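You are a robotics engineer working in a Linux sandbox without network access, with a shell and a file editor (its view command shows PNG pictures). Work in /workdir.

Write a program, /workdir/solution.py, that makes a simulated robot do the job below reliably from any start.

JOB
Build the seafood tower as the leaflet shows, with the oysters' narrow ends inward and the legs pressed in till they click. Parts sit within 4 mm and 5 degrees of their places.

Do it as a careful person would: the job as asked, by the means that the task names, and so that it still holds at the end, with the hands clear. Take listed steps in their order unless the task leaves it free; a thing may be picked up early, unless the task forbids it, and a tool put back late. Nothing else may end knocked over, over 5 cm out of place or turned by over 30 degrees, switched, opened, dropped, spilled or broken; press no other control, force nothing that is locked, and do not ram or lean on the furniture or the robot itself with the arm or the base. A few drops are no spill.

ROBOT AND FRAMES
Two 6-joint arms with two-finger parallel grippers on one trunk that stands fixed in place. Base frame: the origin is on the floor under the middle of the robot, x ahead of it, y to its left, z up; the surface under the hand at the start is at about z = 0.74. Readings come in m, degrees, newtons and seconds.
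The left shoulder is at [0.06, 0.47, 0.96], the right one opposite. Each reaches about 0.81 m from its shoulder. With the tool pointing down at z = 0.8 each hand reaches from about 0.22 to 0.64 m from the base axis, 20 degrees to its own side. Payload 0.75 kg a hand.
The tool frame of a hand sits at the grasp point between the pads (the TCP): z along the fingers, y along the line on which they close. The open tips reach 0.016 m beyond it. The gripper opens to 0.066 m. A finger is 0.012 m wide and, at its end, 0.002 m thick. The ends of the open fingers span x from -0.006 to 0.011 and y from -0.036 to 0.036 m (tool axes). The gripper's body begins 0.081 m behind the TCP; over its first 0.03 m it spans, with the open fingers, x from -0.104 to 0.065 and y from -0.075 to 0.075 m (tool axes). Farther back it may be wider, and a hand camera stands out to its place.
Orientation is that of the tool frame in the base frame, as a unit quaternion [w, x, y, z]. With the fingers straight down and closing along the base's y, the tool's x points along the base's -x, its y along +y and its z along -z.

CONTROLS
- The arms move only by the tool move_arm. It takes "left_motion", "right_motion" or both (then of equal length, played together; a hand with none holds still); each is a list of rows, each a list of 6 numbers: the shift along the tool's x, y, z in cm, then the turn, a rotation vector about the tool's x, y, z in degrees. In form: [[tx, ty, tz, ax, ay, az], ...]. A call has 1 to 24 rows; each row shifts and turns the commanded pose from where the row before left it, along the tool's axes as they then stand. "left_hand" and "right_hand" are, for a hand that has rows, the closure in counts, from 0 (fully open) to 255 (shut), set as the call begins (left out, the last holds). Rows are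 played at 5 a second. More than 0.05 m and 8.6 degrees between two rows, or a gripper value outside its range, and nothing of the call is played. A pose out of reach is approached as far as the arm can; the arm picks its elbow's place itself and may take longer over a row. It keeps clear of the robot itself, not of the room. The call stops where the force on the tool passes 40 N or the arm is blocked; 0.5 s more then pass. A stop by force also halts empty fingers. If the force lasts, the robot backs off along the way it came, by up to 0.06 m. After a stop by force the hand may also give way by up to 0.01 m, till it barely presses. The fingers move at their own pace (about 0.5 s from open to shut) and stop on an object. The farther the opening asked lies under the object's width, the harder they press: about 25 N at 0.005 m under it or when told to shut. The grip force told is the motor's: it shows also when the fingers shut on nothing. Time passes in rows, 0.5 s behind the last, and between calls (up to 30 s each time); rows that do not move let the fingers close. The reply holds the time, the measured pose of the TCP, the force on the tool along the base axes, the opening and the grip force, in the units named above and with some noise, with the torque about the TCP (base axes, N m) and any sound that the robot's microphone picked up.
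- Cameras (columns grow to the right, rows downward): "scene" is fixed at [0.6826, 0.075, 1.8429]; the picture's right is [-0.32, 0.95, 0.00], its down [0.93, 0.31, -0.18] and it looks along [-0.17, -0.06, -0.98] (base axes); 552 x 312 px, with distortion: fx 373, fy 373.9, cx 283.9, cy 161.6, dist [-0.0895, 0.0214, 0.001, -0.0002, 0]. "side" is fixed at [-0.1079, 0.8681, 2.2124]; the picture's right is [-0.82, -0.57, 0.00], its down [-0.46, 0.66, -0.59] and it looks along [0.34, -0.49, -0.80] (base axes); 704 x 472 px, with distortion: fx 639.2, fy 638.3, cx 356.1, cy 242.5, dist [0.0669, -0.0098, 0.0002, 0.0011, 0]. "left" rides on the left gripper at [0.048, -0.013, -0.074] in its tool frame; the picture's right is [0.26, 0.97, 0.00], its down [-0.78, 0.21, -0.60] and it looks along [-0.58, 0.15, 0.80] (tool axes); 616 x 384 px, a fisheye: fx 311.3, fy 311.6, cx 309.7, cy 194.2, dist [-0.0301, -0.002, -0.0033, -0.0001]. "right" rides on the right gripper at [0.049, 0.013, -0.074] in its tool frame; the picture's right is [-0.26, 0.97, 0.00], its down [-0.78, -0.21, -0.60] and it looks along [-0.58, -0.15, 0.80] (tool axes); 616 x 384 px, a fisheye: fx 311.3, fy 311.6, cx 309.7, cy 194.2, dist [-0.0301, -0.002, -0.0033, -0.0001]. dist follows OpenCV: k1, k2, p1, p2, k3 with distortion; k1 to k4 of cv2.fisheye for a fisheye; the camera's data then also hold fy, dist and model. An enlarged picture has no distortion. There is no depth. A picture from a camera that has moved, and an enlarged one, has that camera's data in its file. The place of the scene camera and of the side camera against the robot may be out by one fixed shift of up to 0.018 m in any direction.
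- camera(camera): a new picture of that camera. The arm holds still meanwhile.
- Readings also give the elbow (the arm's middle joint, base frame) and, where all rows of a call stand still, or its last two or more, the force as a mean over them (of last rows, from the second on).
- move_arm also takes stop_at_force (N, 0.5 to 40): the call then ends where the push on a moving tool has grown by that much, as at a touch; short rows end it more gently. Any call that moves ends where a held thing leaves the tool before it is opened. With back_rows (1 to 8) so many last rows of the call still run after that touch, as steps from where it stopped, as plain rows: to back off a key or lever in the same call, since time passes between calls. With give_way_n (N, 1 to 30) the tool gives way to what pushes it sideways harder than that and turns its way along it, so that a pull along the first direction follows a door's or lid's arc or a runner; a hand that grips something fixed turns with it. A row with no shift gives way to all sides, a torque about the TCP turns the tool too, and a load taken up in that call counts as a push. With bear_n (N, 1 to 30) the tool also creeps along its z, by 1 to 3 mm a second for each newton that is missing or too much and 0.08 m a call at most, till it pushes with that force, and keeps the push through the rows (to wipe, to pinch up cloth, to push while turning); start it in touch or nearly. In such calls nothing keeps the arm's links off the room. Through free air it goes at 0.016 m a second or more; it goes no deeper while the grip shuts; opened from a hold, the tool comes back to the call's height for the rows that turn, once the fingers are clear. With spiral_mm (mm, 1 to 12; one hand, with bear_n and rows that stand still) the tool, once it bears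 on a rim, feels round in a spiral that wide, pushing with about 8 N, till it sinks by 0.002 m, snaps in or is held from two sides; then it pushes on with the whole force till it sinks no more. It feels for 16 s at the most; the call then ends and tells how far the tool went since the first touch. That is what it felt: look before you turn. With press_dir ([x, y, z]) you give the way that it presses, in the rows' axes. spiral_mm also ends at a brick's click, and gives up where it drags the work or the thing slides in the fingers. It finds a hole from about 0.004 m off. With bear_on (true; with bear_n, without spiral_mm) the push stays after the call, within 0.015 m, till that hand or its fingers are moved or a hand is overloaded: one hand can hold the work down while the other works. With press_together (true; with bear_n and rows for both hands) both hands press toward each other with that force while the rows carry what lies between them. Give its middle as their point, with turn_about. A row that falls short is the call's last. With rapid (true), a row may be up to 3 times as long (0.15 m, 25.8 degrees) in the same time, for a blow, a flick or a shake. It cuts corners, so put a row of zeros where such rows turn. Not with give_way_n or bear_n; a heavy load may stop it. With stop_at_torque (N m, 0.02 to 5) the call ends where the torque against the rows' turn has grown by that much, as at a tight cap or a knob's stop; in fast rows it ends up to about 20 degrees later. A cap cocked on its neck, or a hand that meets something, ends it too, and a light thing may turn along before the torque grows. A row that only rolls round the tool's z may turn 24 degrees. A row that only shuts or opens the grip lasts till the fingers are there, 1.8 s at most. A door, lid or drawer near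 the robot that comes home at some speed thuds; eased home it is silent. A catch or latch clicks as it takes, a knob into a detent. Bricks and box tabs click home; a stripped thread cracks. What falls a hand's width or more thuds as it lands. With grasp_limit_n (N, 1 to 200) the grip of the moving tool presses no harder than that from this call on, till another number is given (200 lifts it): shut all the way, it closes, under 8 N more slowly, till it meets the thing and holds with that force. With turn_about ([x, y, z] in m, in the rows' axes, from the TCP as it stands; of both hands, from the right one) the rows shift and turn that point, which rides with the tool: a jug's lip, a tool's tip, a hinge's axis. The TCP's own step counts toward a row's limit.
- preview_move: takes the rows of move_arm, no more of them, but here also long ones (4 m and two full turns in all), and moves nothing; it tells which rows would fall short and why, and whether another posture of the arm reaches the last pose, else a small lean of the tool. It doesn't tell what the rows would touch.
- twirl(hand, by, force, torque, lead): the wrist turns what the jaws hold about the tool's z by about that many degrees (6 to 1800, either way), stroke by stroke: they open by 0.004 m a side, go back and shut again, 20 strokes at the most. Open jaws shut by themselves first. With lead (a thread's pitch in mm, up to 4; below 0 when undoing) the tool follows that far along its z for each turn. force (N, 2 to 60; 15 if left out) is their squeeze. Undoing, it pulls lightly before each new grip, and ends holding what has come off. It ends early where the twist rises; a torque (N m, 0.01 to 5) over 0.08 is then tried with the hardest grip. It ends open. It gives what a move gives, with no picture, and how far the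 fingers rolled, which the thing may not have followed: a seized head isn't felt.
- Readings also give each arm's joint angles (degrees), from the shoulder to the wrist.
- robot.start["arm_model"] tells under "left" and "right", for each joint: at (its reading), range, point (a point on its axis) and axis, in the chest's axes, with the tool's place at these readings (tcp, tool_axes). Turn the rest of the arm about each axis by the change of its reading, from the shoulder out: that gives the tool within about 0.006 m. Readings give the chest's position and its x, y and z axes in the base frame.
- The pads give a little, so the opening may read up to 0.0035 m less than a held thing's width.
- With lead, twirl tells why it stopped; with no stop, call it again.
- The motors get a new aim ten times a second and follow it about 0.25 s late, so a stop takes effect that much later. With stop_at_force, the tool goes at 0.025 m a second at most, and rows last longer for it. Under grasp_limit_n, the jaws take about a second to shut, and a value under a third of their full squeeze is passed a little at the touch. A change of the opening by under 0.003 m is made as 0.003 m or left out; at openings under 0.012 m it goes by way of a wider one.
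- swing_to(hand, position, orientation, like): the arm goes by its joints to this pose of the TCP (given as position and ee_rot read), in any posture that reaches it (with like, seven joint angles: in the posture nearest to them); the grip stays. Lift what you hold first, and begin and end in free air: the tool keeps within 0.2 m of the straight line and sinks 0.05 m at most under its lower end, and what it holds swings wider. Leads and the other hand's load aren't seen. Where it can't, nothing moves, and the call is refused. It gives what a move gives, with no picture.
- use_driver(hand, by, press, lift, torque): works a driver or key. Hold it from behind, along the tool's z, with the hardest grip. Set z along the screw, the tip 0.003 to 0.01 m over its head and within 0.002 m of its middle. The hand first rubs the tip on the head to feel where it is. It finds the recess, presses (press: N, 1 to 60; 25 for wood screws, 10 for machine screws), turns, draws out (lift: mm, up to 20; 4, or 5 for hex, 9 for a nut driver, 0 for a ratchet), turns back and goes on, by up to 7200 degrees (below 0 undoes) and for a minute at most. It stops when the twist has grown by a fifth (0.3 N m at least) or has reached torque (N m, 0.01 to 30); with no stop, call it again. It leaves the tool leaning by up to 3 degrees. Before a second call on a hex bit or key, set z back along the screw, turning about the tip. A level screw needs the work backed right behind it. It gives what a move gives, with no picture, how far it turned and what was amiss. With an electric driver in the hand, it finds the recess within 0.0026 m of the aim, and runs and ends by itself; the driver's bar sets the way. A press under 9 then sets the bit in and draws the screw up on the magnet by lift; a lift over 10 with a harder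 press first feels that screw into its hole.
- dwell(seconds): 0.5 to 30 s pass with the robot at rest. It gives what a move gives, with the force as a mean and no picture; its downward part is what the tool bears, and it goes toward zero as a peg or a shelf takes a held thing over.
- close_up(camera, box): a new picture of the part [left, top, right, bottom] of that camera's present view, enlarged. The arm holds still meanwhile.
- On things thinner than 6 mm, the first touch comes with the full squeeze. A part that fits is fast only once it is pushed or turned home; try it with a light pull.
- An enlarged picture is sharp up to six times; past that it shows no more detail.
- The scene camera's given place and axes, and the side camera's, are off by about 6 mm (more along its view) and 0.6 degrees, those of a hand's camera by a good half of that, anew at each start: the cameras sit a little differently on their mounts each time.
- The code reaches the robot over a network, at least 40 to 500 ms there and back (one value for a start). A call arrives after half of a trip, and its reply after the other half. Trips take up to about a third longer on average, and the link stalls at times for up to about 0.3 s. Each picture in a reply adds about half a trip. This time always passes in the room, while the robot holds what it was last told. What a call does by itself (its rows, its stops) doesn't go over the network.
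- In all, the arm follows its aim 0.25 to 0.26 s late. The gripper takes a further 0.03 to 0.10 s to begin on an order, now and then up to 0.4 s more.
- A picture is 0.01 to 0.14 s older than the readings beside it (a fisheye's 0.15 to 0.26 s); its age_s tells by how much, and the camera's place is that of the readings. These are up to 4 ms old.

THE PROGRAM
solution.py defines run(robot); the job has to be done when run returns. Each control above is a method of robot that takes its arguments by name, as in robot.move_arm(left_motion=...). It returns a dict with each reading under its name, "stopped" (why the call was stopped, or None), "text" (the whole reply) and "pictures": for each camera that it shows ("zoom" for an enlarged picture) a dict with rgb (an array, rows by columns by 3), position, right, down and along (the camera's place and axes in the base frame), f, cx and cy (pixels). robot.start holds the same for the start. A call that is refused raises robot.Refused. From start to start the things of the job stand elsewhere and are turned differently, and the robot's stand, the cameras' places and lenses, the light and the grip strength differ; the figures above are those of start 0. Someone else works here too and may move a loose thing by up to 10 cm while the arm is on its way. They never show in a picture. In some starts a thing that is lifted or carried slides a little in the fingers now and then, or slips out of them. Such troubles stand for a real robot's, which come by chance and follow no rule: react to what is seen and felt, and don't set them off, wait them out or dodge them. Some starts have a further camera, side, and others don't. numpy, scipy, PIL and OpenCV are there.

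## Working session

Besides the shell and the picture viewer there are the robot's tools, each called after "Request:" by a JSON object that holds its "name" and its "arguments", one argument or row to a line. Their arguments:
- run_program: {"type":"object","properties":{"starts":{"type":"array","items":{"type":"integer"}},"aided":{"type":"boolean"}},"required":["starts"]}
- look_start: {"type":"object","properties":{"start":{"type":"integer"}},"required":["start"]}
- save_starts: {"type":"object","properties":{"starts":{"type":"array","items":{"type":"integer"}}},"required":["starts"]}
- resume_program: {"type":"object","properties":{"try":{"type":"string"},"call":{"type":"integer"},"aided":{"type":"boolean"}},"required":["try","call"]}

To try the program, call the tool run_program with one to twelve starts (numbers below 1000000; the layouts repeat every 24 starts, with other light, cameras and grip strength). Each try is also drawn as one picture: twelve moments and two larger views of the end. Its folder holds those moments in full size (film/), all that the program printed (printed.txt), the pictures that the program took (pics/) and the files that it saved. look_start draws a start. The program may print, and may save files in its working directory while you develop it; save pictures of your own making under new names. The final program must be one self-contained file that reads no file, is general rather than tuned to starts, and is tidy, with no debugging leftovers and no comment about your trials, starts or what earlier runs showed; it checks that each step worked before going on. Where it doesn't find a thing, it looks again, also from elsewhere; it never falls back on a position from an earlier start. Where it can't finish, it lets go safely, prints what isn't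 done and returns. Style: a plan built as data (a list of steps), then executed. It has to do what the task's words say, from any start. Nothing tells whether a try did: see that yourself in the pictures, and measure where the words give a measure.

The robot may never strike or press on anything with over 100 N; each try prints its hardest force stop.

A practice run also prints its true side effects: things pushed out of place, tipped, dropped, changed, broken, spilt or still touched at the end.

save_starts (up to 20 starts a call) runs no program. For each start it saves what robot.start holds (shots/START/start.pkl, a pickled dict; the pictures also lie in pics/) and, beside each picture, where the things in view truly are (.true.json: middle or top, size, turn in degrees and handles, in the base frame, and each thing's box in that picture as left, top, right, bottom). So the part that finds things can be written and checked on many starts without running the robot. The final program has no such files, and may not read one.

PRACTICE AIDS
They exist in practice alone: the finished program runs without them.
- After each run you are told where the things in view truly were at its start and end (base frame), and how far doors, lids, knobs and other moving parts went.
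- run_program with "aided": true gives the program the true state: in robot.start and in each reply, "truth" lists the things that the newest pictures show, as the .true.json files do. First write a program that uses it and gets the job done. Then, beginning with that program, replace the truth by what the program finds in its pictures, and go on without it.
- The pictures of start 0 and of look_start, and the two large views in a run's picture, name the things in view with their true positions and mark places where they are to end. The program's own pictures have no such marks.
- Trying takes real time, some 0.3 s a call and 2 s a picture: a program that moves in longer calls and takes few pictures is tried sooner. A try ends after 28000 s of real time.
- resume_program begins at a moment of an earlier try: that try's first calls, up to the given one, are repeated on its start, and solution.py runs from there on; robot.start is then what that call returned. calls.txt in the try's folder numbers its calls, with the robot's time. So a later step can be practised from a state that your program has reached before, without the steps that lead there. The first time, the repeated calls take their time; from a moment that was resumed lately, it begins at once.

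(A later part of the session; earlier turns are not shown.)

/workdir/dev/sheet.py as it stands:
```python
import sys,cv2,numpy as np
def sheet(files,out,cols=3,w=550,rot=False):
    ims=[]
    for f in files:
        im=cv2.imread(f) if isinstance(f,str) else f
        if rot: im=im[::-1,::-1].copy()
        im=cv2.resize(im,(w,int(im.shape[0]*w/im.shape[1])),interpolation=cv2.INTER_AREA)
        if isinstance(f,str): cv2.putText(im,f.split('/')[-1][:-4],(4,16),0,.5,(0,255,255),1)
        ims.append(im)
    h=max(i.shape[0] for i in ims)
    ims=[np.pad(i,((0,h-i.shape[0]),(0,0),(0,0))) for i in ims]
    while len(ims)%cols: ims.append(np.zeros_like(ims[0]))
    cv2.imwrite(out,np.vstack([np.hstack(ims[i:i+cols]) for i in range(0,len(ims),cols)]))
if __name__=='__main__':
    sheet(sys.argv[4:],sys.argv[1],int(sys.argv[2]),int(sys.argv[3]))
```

```bash
cd /workdir/dev; cat src/p5_room.py src/p6_job.py
```

```text
# ---------------------------------------------------------------- planning

TABLE = 0.74
CELL = 2 * MM
MAP_CORNER, MAP_SHAPE = np.array([-0.1, -0.95]), (950, 600)


def box_surface(low, high, spacing=14):
    lines = [np.linspace(a, b, int((b - a) / spacing) + 2) for a, b in zip(low, high)]
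    points = np.stack(np.meshgrid(*lines), -1).reshape(-1, 3)
    return points[((points == low) | (points == high)).any(1)] * MM


# The rail, the large camera, the wrist and the small camera, each with some room to spare.
HAND_BODY = np.vstack([box_surface((-25, -79, -108), (26, 79, -72), 17), box_surface((-112, -29, -143), (-56, 29, -90), 19),
                       box_surface((-38, -38, -235), (38, 38, -112), 20)]
                      + [unit(box_surface((-1, -1, -1), (1, 1, 1), 2)) * 0.016 + (0.051, y, -0.08) for y in (-0.013, 0.013)])
FINGER_SURFACE = np.array([(FINGER[a] * (1 - s) + FINGER[b] * s) * (1 - t) + (FINGER[a + 4] * (1 - s) + FINGER[b + 4] * s) * t
                           for a, b in ((0, 1), (2, 3)) for s in np.linspace(0, 1, 4)
                           for t in (0, 0.07, 0.15, 0.25, 0.37, 0.5, 0.65, 0.82, 1)]) - 1 * MM * UP


@cache
def hand_points(gap):
    return np.vstack([HAND_BODY, *fingers(gap, FINGER_SURFACE)])


def cells_of(points):
    return np.clip(((points[..., :2] - MAP_CORNER) / CELL).round().astype(np.int32), 0, np.array(MAP_SHAPE[::-1]) - 1)


def disc(radius):
    return cv2.getStructuringElement(cv2.MORPH_ELLIPSE, (2 * round(radius / CELL) + 1,) * 2)


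class Room:
    """How high things stand on the table: pared down a little, as they are, with some room round them and
    with much. The robot's trunk begins at front; the arms keep clear of it by themselves on their way."""

    def __init__(self, groups, front):
        tight = np.full(MAP_SHAPE, TABLE, np.float32)
        for bodies in groups:
            heights = np.zeros(MAP_SHAPE, np.float32)
            for body in bodies:
                cv2.fillConvexPoly(heights, cv2.convexHull(cells_of(body)), body[:, 2].max())
            tight = np.maximum(tight, heights)
        self.tight = tight
        self.maps = [cv2.erode(tight, disc(2 * MM)) - 2 * MM, tight] + [cv2.dilate(tight, disc(r * MM)) for r in (4, 12)]
        for heights in self.maps[:2]:
            cv2.rectangle(heights, *cells_of(np.array([(-1, -0.2), (front, 0.2)])).tolist(), 2, -1)

    def clearances(self, tools, points):
        """For each map and each pose, how far the pose's points stay above things."""
        tools = np.asarray(tools, np.float32)
        x, y, z = np.moveaxis(tools[..., :3, :] @ np.c_[points, np.ones(len(points))].T.astype(np.float32), -2, 0)
        column, row = (((v - np.float32(corner - CELL / 2)) / np.float32(CELL)).astype(np.int32)
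                       for v, corner in zip((x, y), MAP_CORNER))
        cells = row * MAP_SHAPE[1] + column
        return np.array([(z - heights.take(cells, mode="clip")).min(-1) for heights in self.maps])


PITCHES = np.r_[np.arange(0, 30, 5), np.arange(30, 46, 2.5)]
PICK_PLAY, RELEASE_PLAY = 15 * MM, 7 * MM
HOP_COST = 70
LEANS = [(0, 0), (0, 3), (0, -3), (0, 6), (0, -6), (3, 0), (-3, 0), (3, 3), (3, -3), (-3, 3), (-3, -3)]


@cache
def grasps_of(kind):
    """Tool poses in the frame of a part, how awkward each is, and the width that each closes on.
    A leg is only taken so that the camera sees its foot."""
    grasps, costs, widths = [], [], []
    for twist, grip, width, cost in kind.holds:
        for pitch in PITCHES if kind is LEG else np.r_[PITCHES, -PITCHES[1:]]:
            for roll in (0, -5, 5, -10, 10, -15, 15) if kind.period == 2 * np.pi and not cost else (0,):
                rotation = downward(twist * DEG, pitch * DEG, roll * DEG)
                steep = max(abs(pitch) - 25, 0) * MM * (kind is OYSTER)
                rise = (abs(np.sin(roll * DEG)) * width / 3 + 0.016 * (np.cos(pitch * DEG) - 1)
                        + 0.006 * abs(np.sin(pitch * DEG)) + 0.3 * steep)
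                inward = -0.6 * steep * unit(rotation[:, 2] * [1, 1, 0])
                grasps.append(pose(grip + rise * UP + inward - 3 * MM * rotation[:, 0], rotation))
                costs.append(cost + 0.02 * pitch ** 2 + 0.3 * abs(pitch) + 0.25 * roll ** 2 + 1.5 * abs(roll))
                widths.append(width)
    return np.array(grasps), np.array(costs), np.array(widths)


def awkwardness(arm, room, tools, gap, grazing=np.inf):
    """What it costs to have the hand at these poses: infinite where it can't be. A nearly straight elbow
    is imprecise. Grazing is the cost of just touching something."""
    costs = np.full(len(tools), np.inf)
    joints = arm.joints(tools) / DEG
    spare = np.minimum(joints - JOINT_LOW / DEG, JOINT_HIGH / DEG - joints).min(1)
    able = np.flatnonzero(spare > 1.5)
    touching = room.clearances(tools[able], hand_points(round(min(gap, OPENING), 3))) < 0
    costs[able] = (np.maximum(12 - spare[able], 0) + 0.04 * np.maximum(50 - joints[able, 2], 0) ** 2
                   + np.where(touching.T, [np.inf, grazing, 25, 6], 0).sum(1))
    return costs


class Planner:
    """The cheapest way of a part to one of its goals. Where no one grasp serves at both ends, the way leads
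    over resting places, at which either hand takes the part anew."""

    def __init__(self, arms, room, kind, goals, rests):
        self.arms, self.room, self.kind, self.goals, self.rests = arms, room, kind, np.array(goals), np.array(rests)
        self.grasps, self.strain, self.widths = grasps_of(kind)

    def costs_at(self, frames, play):
        """For each pose of the part, the cost of each grasp of each arm."""
        costs = np.zeros((len(frames), len(self.arms), len(self.grasps))) + self.strain / 2
        for i, frame in enumerate(frames):
            for j, arm in enumerate(self.arms):
                for width in set(self.widths):
                    some = self.widths == width
                    costs[i, j, some] += awkwardness(arm, self.room, frame @ self.grasps[some], width + play)
        return costs.reshape(len(frames), -1)

    @cached_property
    def direct(self):
        return self.costs_at(self.goals, RELEASE_PLAY).min(0)

    @cached_property
    def relayed(self):
        """The cost of going on from each grasp, and from each resting place."""
        resting, onward = self.costs_at(self.rests, PICK_PLAY), self.direct
        for _ in range(2):
            further = HOP_COST + (resting + onward).min(1)
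            onward = np.minimum(self.direct, (resting + further[:, None]).min(0))
        return onward, np.minimum(further, 20 * HOP_COST)

    def grasp_at(self, start):
        """The arm, grasp and width with which to take the part up."""
        taking = self.costs_at([start], PICK_PLAY)[0]
        costs = taking + self.direct
        if costs.min() > HOP_COST and self.kind is not LEG:
            costs = taking + self.relayed[0]
        if np.isinf(costs.min()):
            raise Trouble(f"there is no way to move the {self.kind.name}")
        hand, choice = divmod(costs.argmin(), len(self.grasps))
        note("plan", self.kind.name, self.arms[hand].hand, round(np.arcsin(self.grasps[choice][2, 0]) / DEG), round(np.arcsin(self.grasps[choice][2, 1]) / DEG), taking[costs.argmin()], costs.min())  # dev
        return self.arms[hand], self.grasps[choice], self.widths[choice]

    def stop_for(self, arm, held, final=True):
        """Where to put down a part that sits so in the hand, and whether that is a goal. The part may lean
        a little there, unless it has a mate."""
        leans = LEANS[:1] if self.kind.depth else LEANS
        grasp = inverse(held)
        turns = np.array([pose(rotation=spin(grasp[:3, :2] @ lean * DEG)) @ grasp for lean in leans])

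        def best(stops, onward):
            tools = (stops[:, None] @ turns).reshape(-1, 4, 4)
            costs = awkwardness(arm, self.room, tools, arm.gap + RELEASE_PLAY, 45) + 3 * turn_between(tools, arm.frame)
            costs += (onward[:, None] + 3 * np.abs(leans).sum(1)).ravel()
            return costs.min(), tools[costs.argmin()] @ held

        cost, target = best(self.goals, np.zeros(len(self.goals))) if final else (np.inf, None)
        if np.isinf(cost) or (cost > HOP_COST + 20 and not self.kind.depth):
            other_cost, other = best(self.rests, self.relayed[1] * final)
            if other_cost < cost:
                note("hop", False, other_cost, other[:3, 3])  # dev
                return other, False
        if np.isinf(cost):
            raise Trouble(f"there is nowhere to put the {self.kind.name}")
        note("hop", True, cost)  # dev
        return target, True


# ---------------------------------------------------------------- the scene

class Thing:
    """A part, with its pose on whatever carries it: another part, a hand, or (None) the table."""

    def __init__(self, kind, frame, carrier=None):
        self.kind, self.step = kind, None
        self.taken_from, self.gripped = frame, 0.0
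        self.put(frame, carrier)

    def put(self, frame, carrier):
        self.carrier, self.local = carrier, inverse(carrier.frame) @ frame if carrier else frame

    @property
    def frame(self):
        return self.carrier.frame @ self.local if self.carrier else self.local

    @property
    def held(self):
        return isinstance(self.carrier, Arm)

    def bodies(self):
        return [carry(self.frame, body) for body in self.kind.solids]


# Likely errors of a pose: mm along and degrees about its axes.
ROUGH = (20, 20, 20, 5, 5, 5)
FOUND = (6, 6, 2.5, 1.5, 1.5, 10)
LYING = (6, 6, 2.5, 1, 1, 10)
STANDING = (3, 3, 2, 0.5, 0.5, 1)
UPRIGHT = (8, 8, 0.7, 0.01, 0.01, 0.01)
WOBBLY = (0.5, 0.5, 1.5, 3, 3, 0.01)
HELD = (3, 3, 3, 5, 5, 5)
HELD_ROD = (1.5, 1.5, 2, 4, 4, 0.01)
BED_HEIGHT = {PLATTER: 20 * MM, DISH: 10.5 * MM}
BED_RADIUS = {PLATTER: 141 * MM, DISH: 84 * MM}
TRAY, TALLEST = TABLE + 3 * MM, 0.15
STAND_FRONT, STAND_TOP, TRUNK_FRONT = 0.197, 0.785, 0.142
# Points to look at, ahead of the platter and to the hand's side, and the spin of the hand for each.
SWEEP = [[(-0.06, 0.32, 0), (0.1, 0.32, 0)], [(0, 0.42, 70), (0.2, 0.3, -45)], [(-0.1, 0.24, -60), (0.1, 0.24, -90)],
         [(0.18, 0.42, 20), (-0.1, 0.42, 30)], [(0, 0.05, 0), (0, 0.3, 120)], [(0.05, 0.55, 0)]]


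class Scene:
    """Knows what stands where, takes the hands about among it, and looks."""

    def __init__(self, robot, counts):
        self.robot, self.counts = robot, counts
        self.arms = [Arm(robot, hand) for hand in ("right", "left")]
        self.things, self.platter, self.surveyed = [], None, False
        self.bare = np.zeros(MAP_SHAPE, bool)
        self.caution = 0.0

    def of_kind(self, kind):
        return [thing for thing in self.things if thing.kind is kind]

    def load_of(self, arm):
        return next((thing for thing in self.things if thing.carrier is arm), None)

    def lacking(self):
        return [kind for kind, count in self.counts.items() if len(self.of_kind(kind)) < count]

    def nearest_arm(self, frame):
        return min(self.arms, key=lambda arm: np.linalg.norm(frame[:3, 3] - SHOULDER[arm.hand]) + bool(self.load_of(arm)))

    def room(self, without=None):
        """The room, between the robot's stand and the leaning leaflet. Till the survey ends, all may be tall."""
        x, y = self.platter.frame[:2, 3]
        groups = [thing.bodies() for thing in self.things if thing is not without and not thing.held]
        slab = np.array([(0, -1, 0), (2, -1, 0), (2, 0, 0), (0, 0, 0)])
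        groups.append([slab + [x + 0.23 + 0.018 * i, y + 0.2, TABLE + 0.05 * (i + 1)] for i in range(6)])
        over_stand = pose((0.25, 0, 0.78), downward(0))
        margin = self.caution + max(0.25 - forward(arm.hand, arm.joints(over_stand))[0, 3] for arm in self.arms)
        groups.append([slab * [-1, 2, 1] + [STAND_FRONT + margin, 1, STAND_TOP + self.caution]])
        if not self.surveyed:
            groups.append([slab * 3 + [-1, 1, TABLE + TALLEST]])
        return Room(groups, TRUNK_FRONT + margin)

    def floors(self):
        """What a part may lie on, the highest first, with the height of each."""
        dishes = sorted(self.of_kind(DISH) + [self.platter], key=lambda dish: -dish.frame[2, 3])
        return [(dish, dish.frame[2, 3] + BED_HEIGHT[dish.kind]) for dish in dishes if not dish.held] + [(None, TRAY)]

    def floor_under(self, frame):
        return next(floor for floor, height in self.floors() if floor is None or (
            apart(floor.frame, frame) < BED_RADIUS[floor.kind] and frame[2, 3] > height - 12 * MM))

    def rests(self, room, thing):
        """Free places where a thing can wait for another grasp: its own, and those that suit both arms best."""
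        centre, spots = self.platter.frame[:3, 3], []
        footprint = np.vstack([oval(0, 0, 0, (thing.kind.radius / MM + 3) * share, count=24) for share in (0.2, 0.6, 1)])
        bare = cv2.morphologyEx(self.bare.astype(np.uint8), cv2.MORPH_CLOSE, disc(4 * MM))
        for x in np.arange(-0.24, 0.24, 0.01):
            for y in np.arange(-0.24, 0.3, 0.01):
                on_platter = np.hypot(x, y) < BED_RADIUS[PLATTER]
                spot = centre + [x, y, BED_HEIGHT[PLATTER] * on_platter]
                columns, rows = cells_of(footprint + spot).T
                if room.tight[rows, columns].max() < spot[2] + MM and (on_platter or bare[rows, columns].all()):
                    spots.append(spot)
        spots.sort(key=lambda spot: max(np.linalg.norm(spot - shoulder) for shoulder in SHOULDER.values()))
        chosen = [(thing.taken_from if thing.held else thing.frame)[:3, 3]]
        for spot in [] if thing.kind.depth else spots:
            if len(chosen) < 7 and all(np.linalg.norm(spot - other) > 0.025 for other in chosen):
                chosen.append(spot)
        return [pose(spot, rot_z(yaw)) for spot in chosen for yaw in (ROUND[::4] if thing.kind in (POT, LEMON) else ROUND)]

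    # ------------------------------------------------------------ moving

    def travel(self, arm, tool, gap=None):
        """Takes a hand to a pose, once the other hand is out of the way."""
        for other in self.arms:
            if other is not arm:
                self.park(other)
        self.cross(arm, arm.within_reach(tool), gap)

    def park(self, arm):
        if not arm.parked:
            self.cross(arm, pose((0.33, 0.44 * SIDE[arm.hand], 0.99 + 0.03 * bool(self.load_of(arm))), downward(0)))
            arm.parked = True

    def cross(self, arm, tool, gap=None):
        """Goes up, across and down, as low as is safe."""
        room, start, load = self.room(), arm.frame, self.load_of(arm)
        points = hand_points(round(max(arm.gap, gap or 0), 3))
        if load:
            points = np.vstack([points] + [carry(load.local, body) for body in load.kind.solids])
        for height in np.arange(min(start[2, 3], tool[2, 3]), 1.2, 0.01):
            over = [arm.within_reach(raised(end, max(height - end[2, 3], 0))) for end in (start, tool)]
            across = np.array([over[0]] + arm.route(*over, start=over[0], step=0.015))
            if arm.reaches(across[1:]).all() and room.clearances(across, points)[3].min() > 8 * MM:
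                corners = [over[0]] * bool(height > start[2, 3]) + [over[1]] * bool(height > tool[2, 3])
                arm.go(*corners, tool)
                if gap and abs(gap - arm.gap) > 2 * MM:
                    arm.grip(gap)
                return
        raise Trouble(f"no free way for the {arm.hand} hand")

    # ------------------------------------------------------------ looking

    def look_at(self, arm, point, distance, spin=0, lean=0, tip=20):
        """Looks at a point from the free pose that comes nearest to the given spin and lean of the hand.
        The hand is tipped so that the camera looks more nearly straight down."""
        aim = unit(np.array([-0.4, 0.1 * SIDE[arm.hand], 0.9]))
        heading, room = bearing(arm.hand, point), self.room()
        options = [(s, t) for s in range(-165, 166, 15) for t in range(-30, 51, 5)]
        options.sort(key=lambda option: abs(option[0] - spin) + 2.5 * abs(option[1] - lean))
        for extra in (0, 0.05, 0.1, 0.2):
            for s, t in options:
                rotation = downward(heading, t * DEG) @ rot_z(s * DEG) @ rot_y(tip * DEG)
                tool = pose(point - rotation @ (aim * (distance + extra) + arm.mount[:3, 3]), rotation)
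                if arm.reaches(tool) and room.clearances(tool, hand_points(OPENING)).min() > 15 * MM:
                    self.travel(arm, tool)
                    return arm.look()
        raise Trouble("no place to look from")

    def measure(self, view, thing, slack, reach=6 * MM, guess=None, hidden=(), outline=None):
        """Fits a thing to a view, leaving out what may stand in front of it."""
        guess, outline = thing.frame if guess is None else guess, outline or thing.kind.outline
        level = guess[2, 3] + outline[0].points[0, 2] + 12 * MM
        hidden = [*hidden] + [body for other in self.things if other is not thing
                              for body in other.bodies() if body[:, 2].max() > level]
        if thing.kind is LEG and slack in (FOUND, LYING):
            slack = UPRIGHT
        fit = Fit([view.without(hidden)], outline, guess, slack, reach, inverse(thing.local)[:3, 3] * thing.held)
        note_fit(view, hidden, thing.kind, guess, slack, reach, fit)  # dev
        return fit

    def find_platter(self, views):
        """The platter's pose in the view that shows it best, or None."""
        fits = [Fit([view], PLATTER.outline, guess, ROUGH, 12 * MM) for view in views
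                for _, guess in search(view, PLATTER.face, np.array([0.45, 0, TABLE]), 0.45,
                                       np.arange(-60, 60, 4) * DEG, PLATTER.grain, 2)]
        best = max(fits, key=lambda fit: fit.matched * fit.share)
        return best.frame if best.good(0.4, 80) else None

    def spot(self, view, kind, centre, half):
        """Notes the loose things of a kind that show round centre, the clearest first."""
        view = view.without([body for thing in self.things if thing.kind is not kind or thing.step
                             for body in thing.bodies() if np.ptp(body[:, 0]) < 0.1])
        candidates = []
        for floor, height in self.floors()[0 if self.surveyed and not kind.depth else -1:]:
            middle = np.array([*(centre if floor is None else floor.frame[:3, 3])[:2], height])
            if np.abs(middle - centre)[:2].max() > half + 0.1:
                continue
            yaws = np.arange(-kind.period / 2, kind.period / 2, 6 * DEG) if kind.period else [0.0]
            for score, guess in search(view, kind.face, middle, half if floor is None else 0.15, yaws, kind.grain, 14):
                if score > 0.25 and (kind is DISH or self.floor_under(raised(guess, 0.02 * (floor is None))) is floor):
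                    fit = Fit([view], kind.outline, guess, UPRIGHT if kind is LEG else FOUND, 2.5 * kind.grain + 2 * MM)
                    candidates.append((fit.matched * fit.share, flat(*fit.frame[:2, 3], height, yaw_of(fit.frame)), floor))
        seen = []
        for _, frame, floor in sorted(candidates, key=lambda candidate: -candidate[0]):
            known = [thing for thing in self.of_kind(kind) if apart(thing.frame, frame) < 25 * MM]
            thing = known[0] if known else Thing(kind, frame, floor)
            if thing.step or thing in seen:
                continue
            fit = self.measure(view, thing, FOUND, 3 * MM, frame, [body for other in seen for body in other.bodies()])
            steep = unit(view.frame[:3, 3] - frame[:3, 3])[2] > 0.72
            if steep and fit.shown > 0.75 and fit.good(kind.sure - 0.15 * bool(floor)):
                thing.put(levelled(fit.frame), floor)
                seen.append(thing)
                self.things += [thing] * (not known)

    def note_bare_table(self, view):
        """Marks where the table round the platter shows its own colour."""
        image, clear, points = view.on_plane(self.platter.frame[:3, 3], 0.32, CELL)
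        blue = clear & is_colour(image, "counter")
        if blue.sum() > 500:
            red, yellow = tint(image)
            blue &= np.hypot(red - np.median(red[blue]), yellow - np.median(yellow[blue])) < 0.15
            cells = cells_of(points[blue])
            self.bare[cells[:, 1], cells[:, 0]] = True

    def calibrate(self, arm):
        """Learns an arm's errors from pictures of the platter out of different postures."""
        centre = self.platter.frame[:3, 3]
        toward = (SHOULDER[arm.hand] - centre) * [1, 1, 0]
        point = centre + unit(toward) * max(np.linalg.norm(toward) - 0.58, 0.02)
        views, sightings = [], []
        for spin, lean, distance in [(0, 0, 0.32), (-80, 0, 0.26), (-15, 30, 0.3), (80, 0, 0.26), (20, -20, 0.26),
                                     (-45, 10, 0.3), (45, 10, 0.3), (0, 10, 0.36)]:
            view = self.look_at(arm, point, distance, spin, lean, tip=0)
            fit = Fit([view], PLATTER.outline, self.platter.frame, ROUGH, 10 * MM)
            if not fit.good(0.7, 100):
                guess = self.find_platter([view])
                if guess is None:
                    continue
                thirds = wrap(yaw_of(self.platter.frame) - yaw_of(guess)) / PLATTER.period
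                if abs(thirds - round(thirds)) > 0.125:
                    continue
                fit = Fit([view], PLATTER.outline, guess @ flat(0, 0, 0, PLATTER.period * round(thirds)), ROUGH, 4 * MM)
            note_fit(view, [], PLATTER, self.platter.frame, ROUGH, 10 * MM, fit)  # dev
            if fit.good(0.55, 100):
                views.append(view)
                sightings.append((arm.reading, inverse(view.frame) @ fit.frame))
                self.note_bare_table(view.seen_at(self.platter.frame @ inverse(sightings[-1][1])))
                arm.calibrate(sightings, self.platter.frame)
                if len(views) >= 5 and arm.find_fingers(views):
                    arm.mount = arm.calibrate(sightings, self.platter.frame)
                    return
        raise Trouble(f"the {arm.hand} hand's camera does not show the platter well")

    def survey(self, kinds):
        """Looks over the table till all parts of these kinds are found."""
        for arm, (x, y, spin) in [(arm, stop) for stops in SWEEP for arm in self.arms[::-1] for stop in stops]:
            wanted = [kind for kind in self.lacking() if kind in kinds]
            if not wanted:
                return
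            point = self.platter.frame[:3, 3] + [x, y * SIDE[arm.hand], 0]
            view = self.look_at(arm, point, 0.33, spin * SIDE[arm.hand])
            for kind in wanted:
                self.spot(view, kind, point, 0.25)
            note("survey", arm.hand, x, y, [kind.name for kind in self.lacking()])  # dev

    def get_ready(self):
        pictures = self.robot.start["pictures"]
        frame = self.find_platter([View(picture, white_balance(picture["rgb"])) for picture in pictures.values()])
        if frame is None:
            raise Trouble("the platter is not to be seen")
        self.platter = Thing(PLATTER, flat(*frame[:2, 3], TABLE, yaw_of(frame)))
        self.things.append(self.platter)
        for arm in self.arms:
            self.calibrate(arm)
        self.survey(self.lacking())
        self.surveyed = True

    def recheck(self, arm, view, thing):
        """Finds a thing anew in a view from near by."""
        fit = self.measure(view, thing, LYING, 12 * MM if thing.kind is LEG else 8 * MM)
        if not fit.good(0.55):
            self.lose(arm, thing, view)
            raise Trouble(f"the {thing.kind.name} was not where it had been")
        thing.put(fit.frame, thing.carrier)

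    def lose(self, arm, thing, view=None):
        """Forgets a thing and looks for it round the place where it was."""
        floor = self.floor_under(thing.frame)
        point = np.array([*thing.frame[:2, 3], floor.frame[2, 3] if floor else TABLE])
        self.things.remove(thing)
        if view:
            self.spot(view, thing.kind, point, 0.15)
        for spin in (0, 75, -75):
            if thing.kind in self.lacking():
                self.spot(self.look_at(arm, point, 0.27, spin), thing.kind, point, 0.2)

    def locate(self, arm, base, spin=0):
        """Finds the platter or the dish anew from above, even if it has been moved. Gives the view."""
        for turn in (0, 70, -70):
            view = self.look_at(arm, base.frame[:3, 3], 0.3 if base is self.platter else 0.2, spin + turn)
            fit = self.measure(view, base, FOUND, 8 * MM)
            if not fit.good(0.6, 60):
                rim = base.kind.outline[len(base.kind.face):][:1]
                middle = search(view, rim, base.frame[:3, 3], 0.14, [0.0], base.kind.grain, 1)[0][1]
                fit = max((self.measure(view, base, FOUND, 8 * MM, middle @ flat(0, 0, 0, yaw_of(base.frame) + yaw))
                           for yaw in np.arange(-56, 57, 7) * DEG), key=lambda fit: fit.matched)
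            if fit.good(0.5, 60):
                base.put(levelled(fit.frame), base.carrier)
                return view.seen_at(base.frame @ inverse(fit.frame) @ view.frame)
        raise Trouble(f"the {base.kind.name} is not to be found")

    def sight(self, view, base):
        """Where the platter or the dish is for the hand that took this view. If too little of it shows,
        that is where it was."""
        fit = self.measure(view, base, STANDING, 6 * MM)
        if fit.good(0.4, 25):
            return fit.frame
        if fit.matched < 20 * fit.share:
            return base.frame
        self.locate(self.nearest_arm(base.frame), base)
        raise Trouble(f"the {base.kind.name} did not show where it should")

    def feel(self, view, thing):
        """Learns how a thing sits in the hand. Tells whether it showed."""
        slack, outline = (HELD_ROD, LEG_FOOT) if thing.kind is LEG else (HELD, None)
        fit = self.measure(view, thing, slack, 8 * MM, outline=outline)
        if not fit.good(0.6):
            guesses = [thing.carrier.frame @ pose((0, 0, slid), rot_y(pivot * DEG) @ rot_z(twist * DEG)) @ thing.local
                       for slid in (0, 6 * MM) for pivot in (0, -12, 12, -25, 25) for twist in (0, -15, 15)]
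            other = max((self.measure(view, thing, slack, 6 * MM, guess, outline=outline) for guess in guesses),
                        key=lambda fit: fit.matched)
            fit = other if other.matched > 1.25 * fit.matched else fit
        if fit.good(0.4, 15):
            note("held", (inverse(thing.frame) @ fit.frame)[:3, 3] / MM, turn_of((inverse(thing.frame) @ fit.frame)[:3, :3]) / DEG)  # dev
            thing.put(fit.frame, thing.carrier)
        return fit.good(0.4, 15)
```

```bash
cd /workdir/dev; cat src/p7_job.py; cat nv.py mk.py ed.py
```

```text
# ---------------------------------------------------------------- the job

TOLERANCE = np.array([4 * MM, 5 * DEG])
PIN_FORCES = (8, 15, 21, 26, 30, 33)
# Aims to try in turn for a peg that won't go in: mm toward the camera and across.
DITHER = [(0, 0), (0, 0), (2.5, 0), (-2.5, 0), (0, 2.5), (0, -2.5), (4, 0), (-4, 0)]


class Job(Scene):
    """The skills that the plan's steps call on."""

    def __init__(self, robot, plan):
        parts = [step.kind for step in plan if step.kind]
        super().__init__(robot, {kind: parts.count(kind) for kind in sorted(set(parts), key=lambda kind: -kind.radius)})
        self.plan, self.passed = plan, set()
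        self.tries = dict.fromkeys(plan, 0)

    def undone(self):
        done = self.passed | {thing.step for thing in self.things}
        return [step for step in self.plan if step not in done]

    def work(self):
        """Takes the first step that is not done, again and again. A check may find earlier ones undone."""
        self.get_ready()
        while self.undone():
            step = self.undone()[0]
            self.tries[step] += 1
            if self.tries[step] > 12:
                raise Trouble(f"gave up on: {step}")
            try:
                getattr(self, step.skill)(step)
            except Trouble as trouble:
                print(f"{step}: {trouble}")
                note("TROUBLE", trouble)  # dev
                self.recover(trouble)
            checkpoint(self, step)  # dev

    def recover(self, trouble):
        """Notes what the hands still hold after a mishap, and looks for what they have lost."""
        self.caution += 8 * MM * isinstance(trouble, Cramped)
        for arm in self.arms:
            thing = self.load_of(arm)
            if thing:
                arm.hear(self.robot.dwell(seconds=1))
                if arm.gap < 0.55 * thing.gripped:
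                    thing.put(thing.frame, None)
                    arm.grip(OPENING / 2)
                    self.lose(arm, thing)

    def finish(self):
        """Puts back what a hand still holds, and takes the hands clear."""
        for arm in sorted(self.arms, key=lambda arm: arm.parked) if self.platter else []:
            thing = self.load_of(arm)
            try:
                if thing:
                    self.set_down(thing, self.bring(thing, self.planner(thing, []), final=False)[0])
                self.park(arm)
            except Trouble as trouble:
                print(f"the {arm.hand} hand could not be cleared: {trouble}")

    # ------------------------------------------------------------ taking and putting

    def choose(self, kind):
        """A loose thing of a kind: one that is in a hand, else the nearest."""
        if all(thing.step for thing in self.of_kind(kind)):
            self.survey([kind])
        loose = [thing for thing in self.of_kind(kind) if not thing.step]
        if not loose:
            raise Trouble(f"no {kind.name} is to be found")
        return min(loose, key=lambda thing: apart(thing.frame, self.platter.frame) - thing.held)

    def planner(self, thing, goals):
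        room = self.room(thing)
        return Planner(self.arms, room, thing.kind, goals, self.rests(room, thing))

    def pick(self, thing, arm, grasp, width):
        kind, opening, expected = thing.kind, min(width + PICK_PLAY, OPENING), thing.frame
        back = flat(0, 0, -0.055)
        if kind is LEG:
            view = self.look_at(arm, carry(expected, LEG_SHOULDER), 0.14)
        else:
            self.travel(arm, levelled(expected) @ grasp @ back, opening)
            view = arm.look()
        self.recheck(arm, view, thing)
        if apart(thing.frame, expected) > 14 * MM or abs(wrap(yaw_of(thing.frame) - yaw_of(expected))) > 8 * DEG:
            raise Trouble(f"the {kind.name} has moved")
        tool = levelled(thing.frame) @ grasp
        if kind is LEG:
            self.travel(arm, raised(tool, 0.095), opening)
            arm.go(raised(tool, 0.02))
        else:
            arm.settle(tool @ flat(0, 0, -0.024), 3 * MM, 2)
        arm.creep(tool @ flat(0, 0, -0.009))
        miss = arm.settle(tool, 1.8 * MM, 3)
        note("pick", miss / MM)  # dev
        if miss < 5 * MM:
            arm.grip(0, kind.force)
        note("gap", arm.gap / MM)  # dev
        if miss >= 5 * MM or not 0.4 * width < arm.gap < width + 8 * MM:
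            arm.grip(opening)
            self.back_off(arm)
            raise Trouble(f"the fingers did not get round the {kind.name}")
        thing.taken_from, thing.gripped = levelled(thing.frame), arm.gap
        thing.put(thing.frame, arm)
        arm.go(raised(arm.frame, 0.028), step=0.012)
        self.feel(arm.look(), thing)

    def bring(self, thing, planner, final=True):
        """Carries a thing over the best place for it. Gives its pose there, as this hand sees it, and whether
        that is a goal. A thing that doesn't show in the hand is only taken to a resting place."""
        arm, view = thing.carrier, None
        for _ in range(5):
            target, at_goal = planner.stop_for(arm, thing.local, final)
            hover = raised(target @ inverse(thing.local), 0.02 + thing.kind.depth)
            if thing.kind is LEG:
                hover = shifted(hover, 0.022 * hover[:3, 1] + 0.02 * unit(hover[:3, 0] * [1, 1, 0]))
            hover = arm.within_reach(hover)
            if view and apart(hover, arm.frame) < 0.015 and turn_between(hover, arm.frame) < 10 * DEG:
                base = self.floor_under(target)
                if base and thing.kind is not DISH:
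                    target = self.sight(view, base) @ inverse(base.frame) @ target
                return target, at_goal
            self.travel(arm, hover)
            view = arm.look()
            final &= self.feel(view, thing)
        raise Trouble(f"the {thing.kind.name} does not stay put in the hand")

    def lower(self, thing, target):
        """Brings a held thing straight down on a pose. Gives how far above it the thing was stopped."""
        arm, depth = thing.carrier, thing.kind.depth
        tool = target @ inverse(thing.local)
        arm.creep(raised(tool, depth + 10 * MM))
        for _ in range(3):
            miss = arm.settle(raised(tool, depth + 4 * MM), 1.5 * MM, 3, (1, 1, 0.3))
            arm.go(raised(tool, depth - (3 * MM if depth else 1 * MM)), trust=0)
            note("place", miss / MM, (arm.frame - tool)[:3, 3] / MM)  # dev
            if depth or apart(arm.frame, tool) < 2 * MM:
                break
        height, stalls = arm.frame[2, 3] - tool[2, 3], 0
        while depth and height > 0.5 * MM and stalls < 2:
            arm.follow([arm.joints(raised(tool, max(height - 5 * MM, -2 * MM)))], trust=0, push=2.5 * stalls + 1)
            stalls = stalls + 1 if arm.frame[2, 3] - tool[2, 3] > height - 1.2 * MM else 0
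            height = arm.frame[2, 3] - tool[2, 3]
            note("down", (arm.frame - tool)[:3, 3] / MM, arm.force[2])  # dev
        if depth:
            arm.follow([arm.joints(raised(tool, height - 0.5 * MM))], trust=0)
        return height

    def let_go(self, thing, frame):
        arm = thing.carrier
        thing.put(frame, self.floor_under(frame))
        arm.grip(arm.gap + RELEASE_PLAY + 2 * MM + 0.5 * thing.kind.depth)

    def back_off(self, arm):
        arm.go(arm.frame @ flat(0, 0, -0.03), arm.frame @ flat(0, 0, -0.055))

    def set_down(self, thing, target):
        arm = thing.carrier
        self.lower(thing, target)
        self.let_go(thing, flat(*thing.frame[:2, 3], target[2, 3], yaw_of(thing.frame)))
        self.back_off(arm)

    def fetch(self, step):
        """Takes a thing for a step one hop on its way. Gives it, with its pose at the goal once it hangs over that."""
        thing, base = self.choose(step.kind), self.of_kind(step.base)[0]
        planner = self.planner(thing, [base.frame @ step.place @ flat(0, 0, 0, turn) for turn in step.kind.turns])
        if not thing.held:
            self.pick(thing, *planner.grasp_at(levelled(thing.frame)))
        target, at_goal = self.bring(thing, planner)
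        if not at_goal:
            self.set_down(thing, target)
            return thing, None
        if thing.kind.depth:
            toward, across = np.array(DITHER[(self.tries[step] - 1) % len(DITHER)]) * MM
            target = shifted(target, toward * unit(thing.carrier.frame[:3, 0] * [1, 1, 0]) + across * thing.carrier.frame[:3, 1])
        return thing, target

    def misplacement(self, frame, step):
        """How far a pose on the step's base is off its place, as a part of what is allowed."""
        error = inverse(step.place) @ frame
        turn = abs(wrap(yaw_of(error), step.kind.period)) if step.kind.period else 0
        note("result", step.kind.name[:2], error[:3, 3] / MM, turn_of(error[:3, :3]) / DEG)  # dev
        return max([np.linalg.norm(error[:2, 3]), turn] / TOLERANCE)

    def verify(self, arm, view, thing, step):
        """Counts a step as done if a view from near by shows its thing in place. Later tries may come out looser."""
        base, thing.step = self.of_kind(step.base)[0], None
        seen = self.sight(view, base)
        self.recheck(arm, view, thing)
        thing.put(base.frame @ inverse(seen) @ thing.frame, base)
        if self.misplacement(thing.local, step) < min(0.63 + 0.04 * self.tries[step], 0.92):
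            thing.step = step

    # ------------------------------------------------------------ the steps

    def lay(self, step):
        """Lays a thing on its bed."""
        thing, target = self.fetch(step)
        if target is not None:
            arm = thing.carrier
            self.set_down(thing, target)
            self.verify(arm, arm.look(), thing, step)

    def plug(self, step):
        """Stands a leg in its socket and presses it in till it clicks."""
        leg, seat = self.fetch(step)
        if seat is None:
            return
        arm, seat = leg.carrier, levelled(seat)
        arm.sounds = ""
        height = self.lower(leg, seat)
        if height > 11 * MM:
            arm.go(raised(arm.frame, 0.035 - height), step=0.012)
            raise Trouble("the leg did not go into its socket")
        self.let_go(leg, raised(seat, 3 * MM))
        rotation = arm.frame[:3, :3]
        for _ in range(3):
            if not self.clicked(arm):
                self.press_home(arm, leg, seat, rotation)
        arm.go(raised(arm.frame, max(seat[2, 3] + 0.17 - arm.frame[2, 3], 0.02)))
        if not self.clicked(arm):
            raise Trouble("the leg did not click")
        leg.put(self.platter.frame @ step.place, self.platter)
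        leg.step = step

    def clicked(self, arm):
        return "snap" in arm.sounds or "click" in arm.sounds

    def press_home(self, arm, leg, seat, rotation):
        """The leg would slide through a grip on its rod, so the fingers take its pin and bear on its shoulder."""
        def on_shoulder(frame, height):
            return pose(carry(frame, LEG_SHOULDER) + height * UP - rotation @ [7 * MM, 0, 16 * MM], rotation)

        arm.go(on_shoulder(leg.frame, 12 * MM))
        fit = self.measure(arm.look(), leg, WOBBLY)
        standing = fit.frame if fit.good(0.5, 15) else leg.frame
        arm.settle(on_shoulder(standing, 3 * MM), 1.5 * MM, 3)
        arm.grip(0)
        note("pin", arm.gap / MM, (arm.frame - on_shoulder(seat, 0))[:3, 3] / MM)  # dev
        if 4 * MM < arm.gap < 10 * MM:
            tool = on_shoulder(seat, 0)
            for force in PIN_FORCES:
                height = arm.frame[2, 3] - tool[2, 3]
                arm.follow([arm.joints(raised(tool, height - 1 * MM))], trust=0, push=force)
                note("press", force, (arm.frame - tool)[:3, 3] / MM, arm.force)  # dev
                if self.clicked(arm) or height < -8 * MM or arm.force[2] > 33:
                    break
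            arm.follow([arm.joints(raised(tool, arm.frame[2, 3] - tool[2, 3]))], trust=0)
            note("off", (arm.frame - tool)[:3, 3] / MM, arm.force)  # dev
        arm.grip(OPENING / 2)

    def mount(self, step):
        """Sets the dish's eyes over the legs' pins."""
        if not self.choose(DISH).held:
            self.locate(self.nearest_arm(self.choose(DISH).frame), self.platter)
        dish, target = self.fetch(step)
        if target is None:
            return
        arm = dish.carrier
        self.lower(dish, target)
        if not (self.feel(arm.look(), dish) and self.seated(dish.frame, target)):
            arm.go(raised(arm.frame, 0.025), step=0.012)
            raise Trouble("the dish did not come down over the pins")
        self.let_go(dish, dish.frame)
        self.back_off(arm)
        self.recheck(arm, arm.look(), dish)
        if self.seated(dish.frame, target):
            dish.put(levelled(dish.frame), self.platter)
            dish.step = step

    def seated(self, frame, target):
        heights = carry(inverse(target) @ frame, oval(0, 0, 0, 103, count=3))[:, 2]
        note("seated", heights / MM, (inverse(target) @ frame)[:3, 3] / MM)  # dev
        return np.ptp(heights) < 6 * MM and heights.mean() < 6 * MM

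    def check(self, step):
        """Looks whether all that lies on a base is still in place: from above, then from near by if in doubt."""
        base = self.of_kind(step.base)[0]
        doubtful = [thing for thing in self.things if thing.step and thing.step.skill == "lay" and thing.carrier is base]
        arm = next((arm for arm in self.arms if not arm.parked), self.nearest_arm(base.frame))
        for spin in (0, 90 * SIDE[arm.hand]):
            if doubtful:
                view = self.locate(arm, base, spin)
                for thing in list(doubtful):
                    fit = self.measure(view, thing, LYING)
                    if fit.shown > 0.7 and fit.good(0.55) and self.misplacement(inverse(base.frame) @ fit.frame, thing.step) < 0.75:
                        doubtful.remove(thing)
        for thing in doubtful:
            arm = self.nearest_arm(thing.frame)
            self.tries[thing.step] += 3
            self.verify(arm, self.look_at(arm, thing.frame[:3, 3], 0.17), thing, thing.step)
        if all(thing.step for thing in doubtful):
            self.passed.add(step)


# ---------------------------------------------------------------- the plan

class Step:
    """A skill, used on the platter or the dish: to put a part at a place (mm, degrees) on it, or to check it."""

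    def __init__(self, skill, base, kind=None, at=(0, 0, 0), turn=0):
        self.skill, self.base, self.kind, self.turn = skill, base, kind, turn
        self.place = flat(0, 0, 0, turn * DEG) @ pose(np.array(at) * MM)

    def __str__(self):
        what = f"{self.kind.name} at {self.turn} degrees" if self.kind else "the parts"
        return f"{self.skill} {what} on the {self.base.name}"


PLAN = [
    Step("lay", PLATTER, POT, (0, 0, 20)),
    *[Step("lay", PLATTER, OYSTER, (95, 0, 20), turn) for turn in (330, 270, 30, 210, 90, 150)],
    Step("check", PLATTER),
    *[Step("lay", PLATTER, LEMON, (112, 0, 20), turn) for turn in (60, 300, 180)],
    Step("check", PLATTER),
    *[Step("plug", PLATTER, LEG, (103, 0, 20), turn) for turn in (0, 120, 240)],
    Step("check", PLATTER),
    Step("mount", PLATTER, DISH, (0, 0, 136)),
    *[Step("lay", DISH, PRAWN, (53.2, 1.5, 10.5), turn) for turn in (0, 240, 120)],
    Step("check", DISH),
    *[Step("lay", DISH, MUSSEL, (51, 0, 10.5), turn) for turn in (300, 60, 180)],
    Step("check", DISH),
]


def run(robot):
    job = Job(robot, PLAN)
    try:
        job.work()
    except (Trouble, robot.Refused) as trouble:
        print(f"stopping: {trouble}")
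    job.finish()
    for step in job.undone():
        print(f"not done: {step}")
import sys,re
# compact notes: one line per hop
f=f'/workdir/runs/{sys.argv[1]}/notes.txt'; lo=int(sys.argv[2]) if len(sys.argv)>2 else 0; hi=int(sys.argv[3]) if len(sys.argv)>3 else 1e9
r1=lambda s:re.sub(r'\s+',' ',re.sub(r'-?\d+\.\d*',lambda m:f'{float(m.group()):.1f}'.replace('-0.0','0').replace('.0',''),s)).replace('[ ','[').replace(' ]',']')
out=''
for l in open(f):
    m=re.match(r'(\d+) +(\S+) ?(.*)',l.strip())
    if not m: continue
    c,k,rest=int(m.group(1)),m.group(2),m.group(3)
    if c<lo or c>hi or k in('calibration','thing','fingers','survey','STATE'): continue
    if k=='fit':
        q=re.match(r'(\D+) (\d\.\d+) (\d+)',rest)
        if out and (int(q.group(3))>0): out+=f' {q.group(1)[:2]}{float(q.group(2))*100:.0f}' if len(out)<330 else ''
    elif k=='plan': print(out) if out else 0; out=f'{c} '+r1(rest).replace('left','L').replace('right','R')
    elif k=='hop': out+=' >'+('goal' if 'True' in rest else 'REST')+r1(rest.split()[2])
    else: out+=f' {k[0].upper() if k in ("pick","gap","held") else k}'+r1(rest)
print(out)
"""helpers for model building"""
import sys; sys.path.insert(0,'/workdir/dev')
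import pickle, numpy as np
exec(''.join(open(f'/workdir/dev/src/{f}.py').read() for f in ('p1_core','p2_fit','p3_models','p4_arm','p5_room','p6_job','p7_job','rec')))
np.set_printoptions(suppress=True, precision=2, linewidth=170)
from sheet import sheet
def rd(o,h):
    w,x,y,z=o[h+'_ee_rot']; return pose(o[h+'_position'],Rotation.from_quat([x,y,z,w]).as_matrix())
def mount(h):
    s=SIDE[h]; R=np.array([[0.2572*s,0.9664,0],[-0.7755,0.2064*s,-0.5967],[-0.5767,0.1535*s,0.8024]]).T
    u,_,vt=np.linalg.svd(R); return pose([0.0485,-0.0130*s,-0.0737],u@vt)
def truecam(h,frame,x):
    T=frame@inverse(mount(h)); T=shifted(forward(h,joints_for(h,T)+x[:6]),x[6:9]); return T@pose(x[9:12])@mount(h),T
def calib(s,h):
    rows=[r for r in pickle.load(open('/workdir/dev/cal0.pkl','rb'))[s] if r['h']==h]
    def f(x):
        o=[]
        for r in rows:
            C,_=truecam(h,pose(r['pc'],r['Rcam']),x); D=inverse(pose(r['pt'],r['Rt']))@C
            o.append(np.r_[(carry(D,[0,0,.14])-[0,0,.14])*1000,turn_of(D[:3,:3])/DEG*3])
        return np.r_[np.ravel(o),x[:6]*10,x[6:]*30]
    return least_squares(f,np.zeros(12)).x
def draw(view,outline,frame,reach=1.5*MM,k=1):
    im=cv2.resize(np.clip(view.image,0,255).astype(np.uint8)[:,:,::-1],None,fx=k,fy=k,interpolation=cv2.INTER_CUBIC).copy(); eye=(inverse(frame)@view.frame)[:3,3]
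    for pc in outline:
        for u in view.project(carry(frame,pc.seen_from(eye)[0])): cv2.circle(im,tuple(np.clip(np.round(((u+.5)*k-.5)*8),-1e5,1e5).astype(int)),10,(255,0,255),-1,cv2.LINE_AA,3)
    for u in find_edges(view,outline,frame,reach)[1]: cv2.circle(im,tuple(np.round(((u+.5)*k-.5)*8).astype(int)),6,(0,255,0),-1,cv2.LINE_AA,3)
    return im
def objviews(name):
    L=pickle.load(open('/workdir/runs/009_start9/log.pkl','rb')); out=[]; X={}
    for i,(n,k,o) in enumerate(L):
        if n=='obj' and o[0]==name:
            h=o[1]; X.setdefault(h,None); X[h]=calib(9,h) if X[h] is None else X[h]
            v=View(L[i-1][2]['pictures']['zoom'],np.array([1.02,.99,1.0])); v.frame,v.tool=truecam(h,v.frame,X[h]); out.append(v)
    return out
def refine(views,frames,make,p0,sig,reaches=(3,2,1.2,1,.8,.6),vs=(.4,.4,.4,.1,.1,.1),extra=None):
    """fit model parameters p (mm) and small per-view pose changes"""
    p=np.array(p0,float); n=len(p); d=np.zeros((len(views),6)); sig=np.broadcast_to(sig,n); sc=np.array([MM]*3+[DEG]*3)
    F=lambda i,d:frames[i]@pose(d[i,:3]*MM,spin(d[i,3:]*DEG))
    for reach in reaches:
        obs=[]
        for i,v in enumerate(views):
            eye=(inverse(F(i,d))@v.frame)[:3,3]
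            for j,pc in enumerate(make(p)):
                full=pc.points if not isinstance(pc,Tube) else pc.seen_from(eye)[0]
                if not len(pc.seen_from(eye)[0]): continue
                P,uv,nn,s,_=find_edges(v,[pc],F(i,d),reach*MM)
                if len(P): obs.append((i,j,eye,np.linalg.norm(P[:,None]-full[None],axis=2).argmin(1),uv,nn,s,len(full)))
        def f(x):
            m=make(x[:n]); dd=x[n:].reshape(-1,6); o=[]
            for i,j,eye,idx,uv,nn,s,cnt in obs:
                full=m[j].points if not isinstance(m[j],Tube) else m[j].seen_from(eye)[0]
                if len(full)!=cnt: o.append(np.zeros(len(idx))); continue
                r=((views[i].project(carry(F(i,dd),full[idx]))-uv)*nn).sum(1)/s/MM/(reach*.25)
                o.append(np.sign(r)*np.sqrt(np.log1p(r*r)))
            return np.concatenate(o+[(x[:n]-p0)/sig,(dd/vs).ravel()]+([extra(x[:n])] if extra else []))
        r=least_squares(f,np.r_[p,d.ravel()],max_nfev=5,diff_step=None); p=r.x[:n]; d=r.x[n:].reshape(-1,6)
    print('points',sum(len(o[3]) for o in obs),'rms',np.sqrt(np.mean(r.fun**2))*reach*.25)
    return p,[F(i,d) for i in range(len(views))]
def ortho(v,frame,half,step=0.15*MM,grid=10):
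    line=np.arange(-int(half/step),int(half/step)+1)*step
    x,y=np.meshgrid(line,-line)
    im=sample(np.ascontiguousarray(np.clip(v.image,0,255).astype(np.uint8)[:,:,::-1]),v.project(carry(frame,np.stack([x,y,0*x],-1)))).copy()
    n=int(half/step)
    if grid:
      for g in range(-int(half/MM/grid),int(half/MM/grid)+1):
        for h in range(-int(half/MM/grid),int(half/MM/grid)+1):
            cv2.circle(im,(n+round(g*grid*MM/step),n-round(h*grid*MM/step)),3 if g==h==0 else 1,(255,0,0),-1)
    return im
def star(radii,z,a=1,b=1,x=0,y=0):
    t=np.arange(len(radii))*2*np.pi/len(radii)
    d=unit(np.c_[a*np.cos(t),b*np.sin(t)])
    return np.c_[x+radii*d[:,0],y+radii*d[:,1],z+0*t]*MM
import glob
KIND={k.name:k for k in (PLATTER,DISH,LEG,POT,LEMON,OYSTER,MUSSEL,PRAWN)}
class Run:
    def __init__(s,name):
        s.dir=(glob.glob(f'/workdir/runs/{name}')+glob.glob(f'/workdir/runs/{name}*'))[0]; s.log=pickle.load(open(s.dir+'/log.pkl','rb'))
        files=sorted(glob.glob(s.dir+'/pics/*.png'),key=lambda f:int(f.split('/')[-1].split('_')[0])); n=sum(n in('camera','close_up') for n,k,o in s.log)
        files=files[len(files)-n:]; s.pic={}; s.fits=[]; s.calls={}; c=0
        st=[o for n,k,o in s.log if n=='state' and 'arms' in o]; s.bal={a['hand']:a['balance'] for a in st[0]['arms']} if st else {h:np.ones(3) for h in HANDS}
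        for n,k,o in s.log:
            if n=='resume': c=k
            elif n=='fit': k['call']=c; k['pic']=max(s.pic); s.fits.append(k)
            elif n not in('state','start'):
                c+=1; s.calls[c]=(n,k,o)
                if n in('camera','close_up'): s.pic[c]=(files[len(s.pic)],k['camera'],list(o['pictures'].values())[0])
    def raw(s,c): return cv2.imread(s.pic[c][0])
    def view(s,f):
        c=f['pic']; file,h,p=s.pic[c]; v=View(dict(p,rgb=s.raw(c)[:,:,::-1]),s.bal.get(h,np.ones(3))); v.frame=f['frame']
        v.clear=np.frombuffer(zlib.decompress(f['clear']),np.uint8).reshape(v.clear.shape).astype(np.float32); return v
    def refit(s,f): return Fit([s.view(f).without(f['hidden'])],KIND[f['kind']].outline,f['guess'],f['slack'],f['reach'])
    def show(s,f,k=2,crop=None,frame=None):
        v=s.view(f).without(f['hidden']); F=f['out'] if frame is None else frame; im=draw(v,KIND[f['kind']].outline,F,k=k)
        m=cv2.resize(v.clear,None,fx=k,fy=k,interpolation=cv2.INTER_NEAREST).astype(np.uint8); cs,_=cv2.findContours(m,cv2.RETR_LIST,cv2.CHAIN_APPROX_SIMPLE); cv2.drawContours(im,cs,-1,(0,0,255),1)
        if crop:
            u=(v.project(carry(F,KIND[f['kind']].face[0].points).mean(0))*k).astype(int); im=np.pad(im,((crop,crop),(crop,crop),(0,0))); u=np.clip(u,0,[616*k,384*k]); im=im[u[1]:u[1]+2*crop,u[0]:u[0]+2*crop].copy()
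        cv2.putText(im,f"{f['pic']} {f['kind'][:5]} {f['share']:.2f} {f['matched']}",(4,14),0,.5,(0,255,255),1); return im
def sub(f,a,b,n=1):
    s=open('/workdir/dev/src/'+f).read(); assert s.count(a)>=1,(f,a); open('/workdir/dev/src/'+f,'w').write(s.replace(a,b) if n==0 else s.replace(a,b,n))
def between(f,a,b,new):
    s=open('/workdir/dev/src/'+f).read(); i=s.index(a); j=s.index(b,i+1) if b else len(s); open('/workdir/dev/src/'+f,'w').write(s[:i]+new+s[j:])
```

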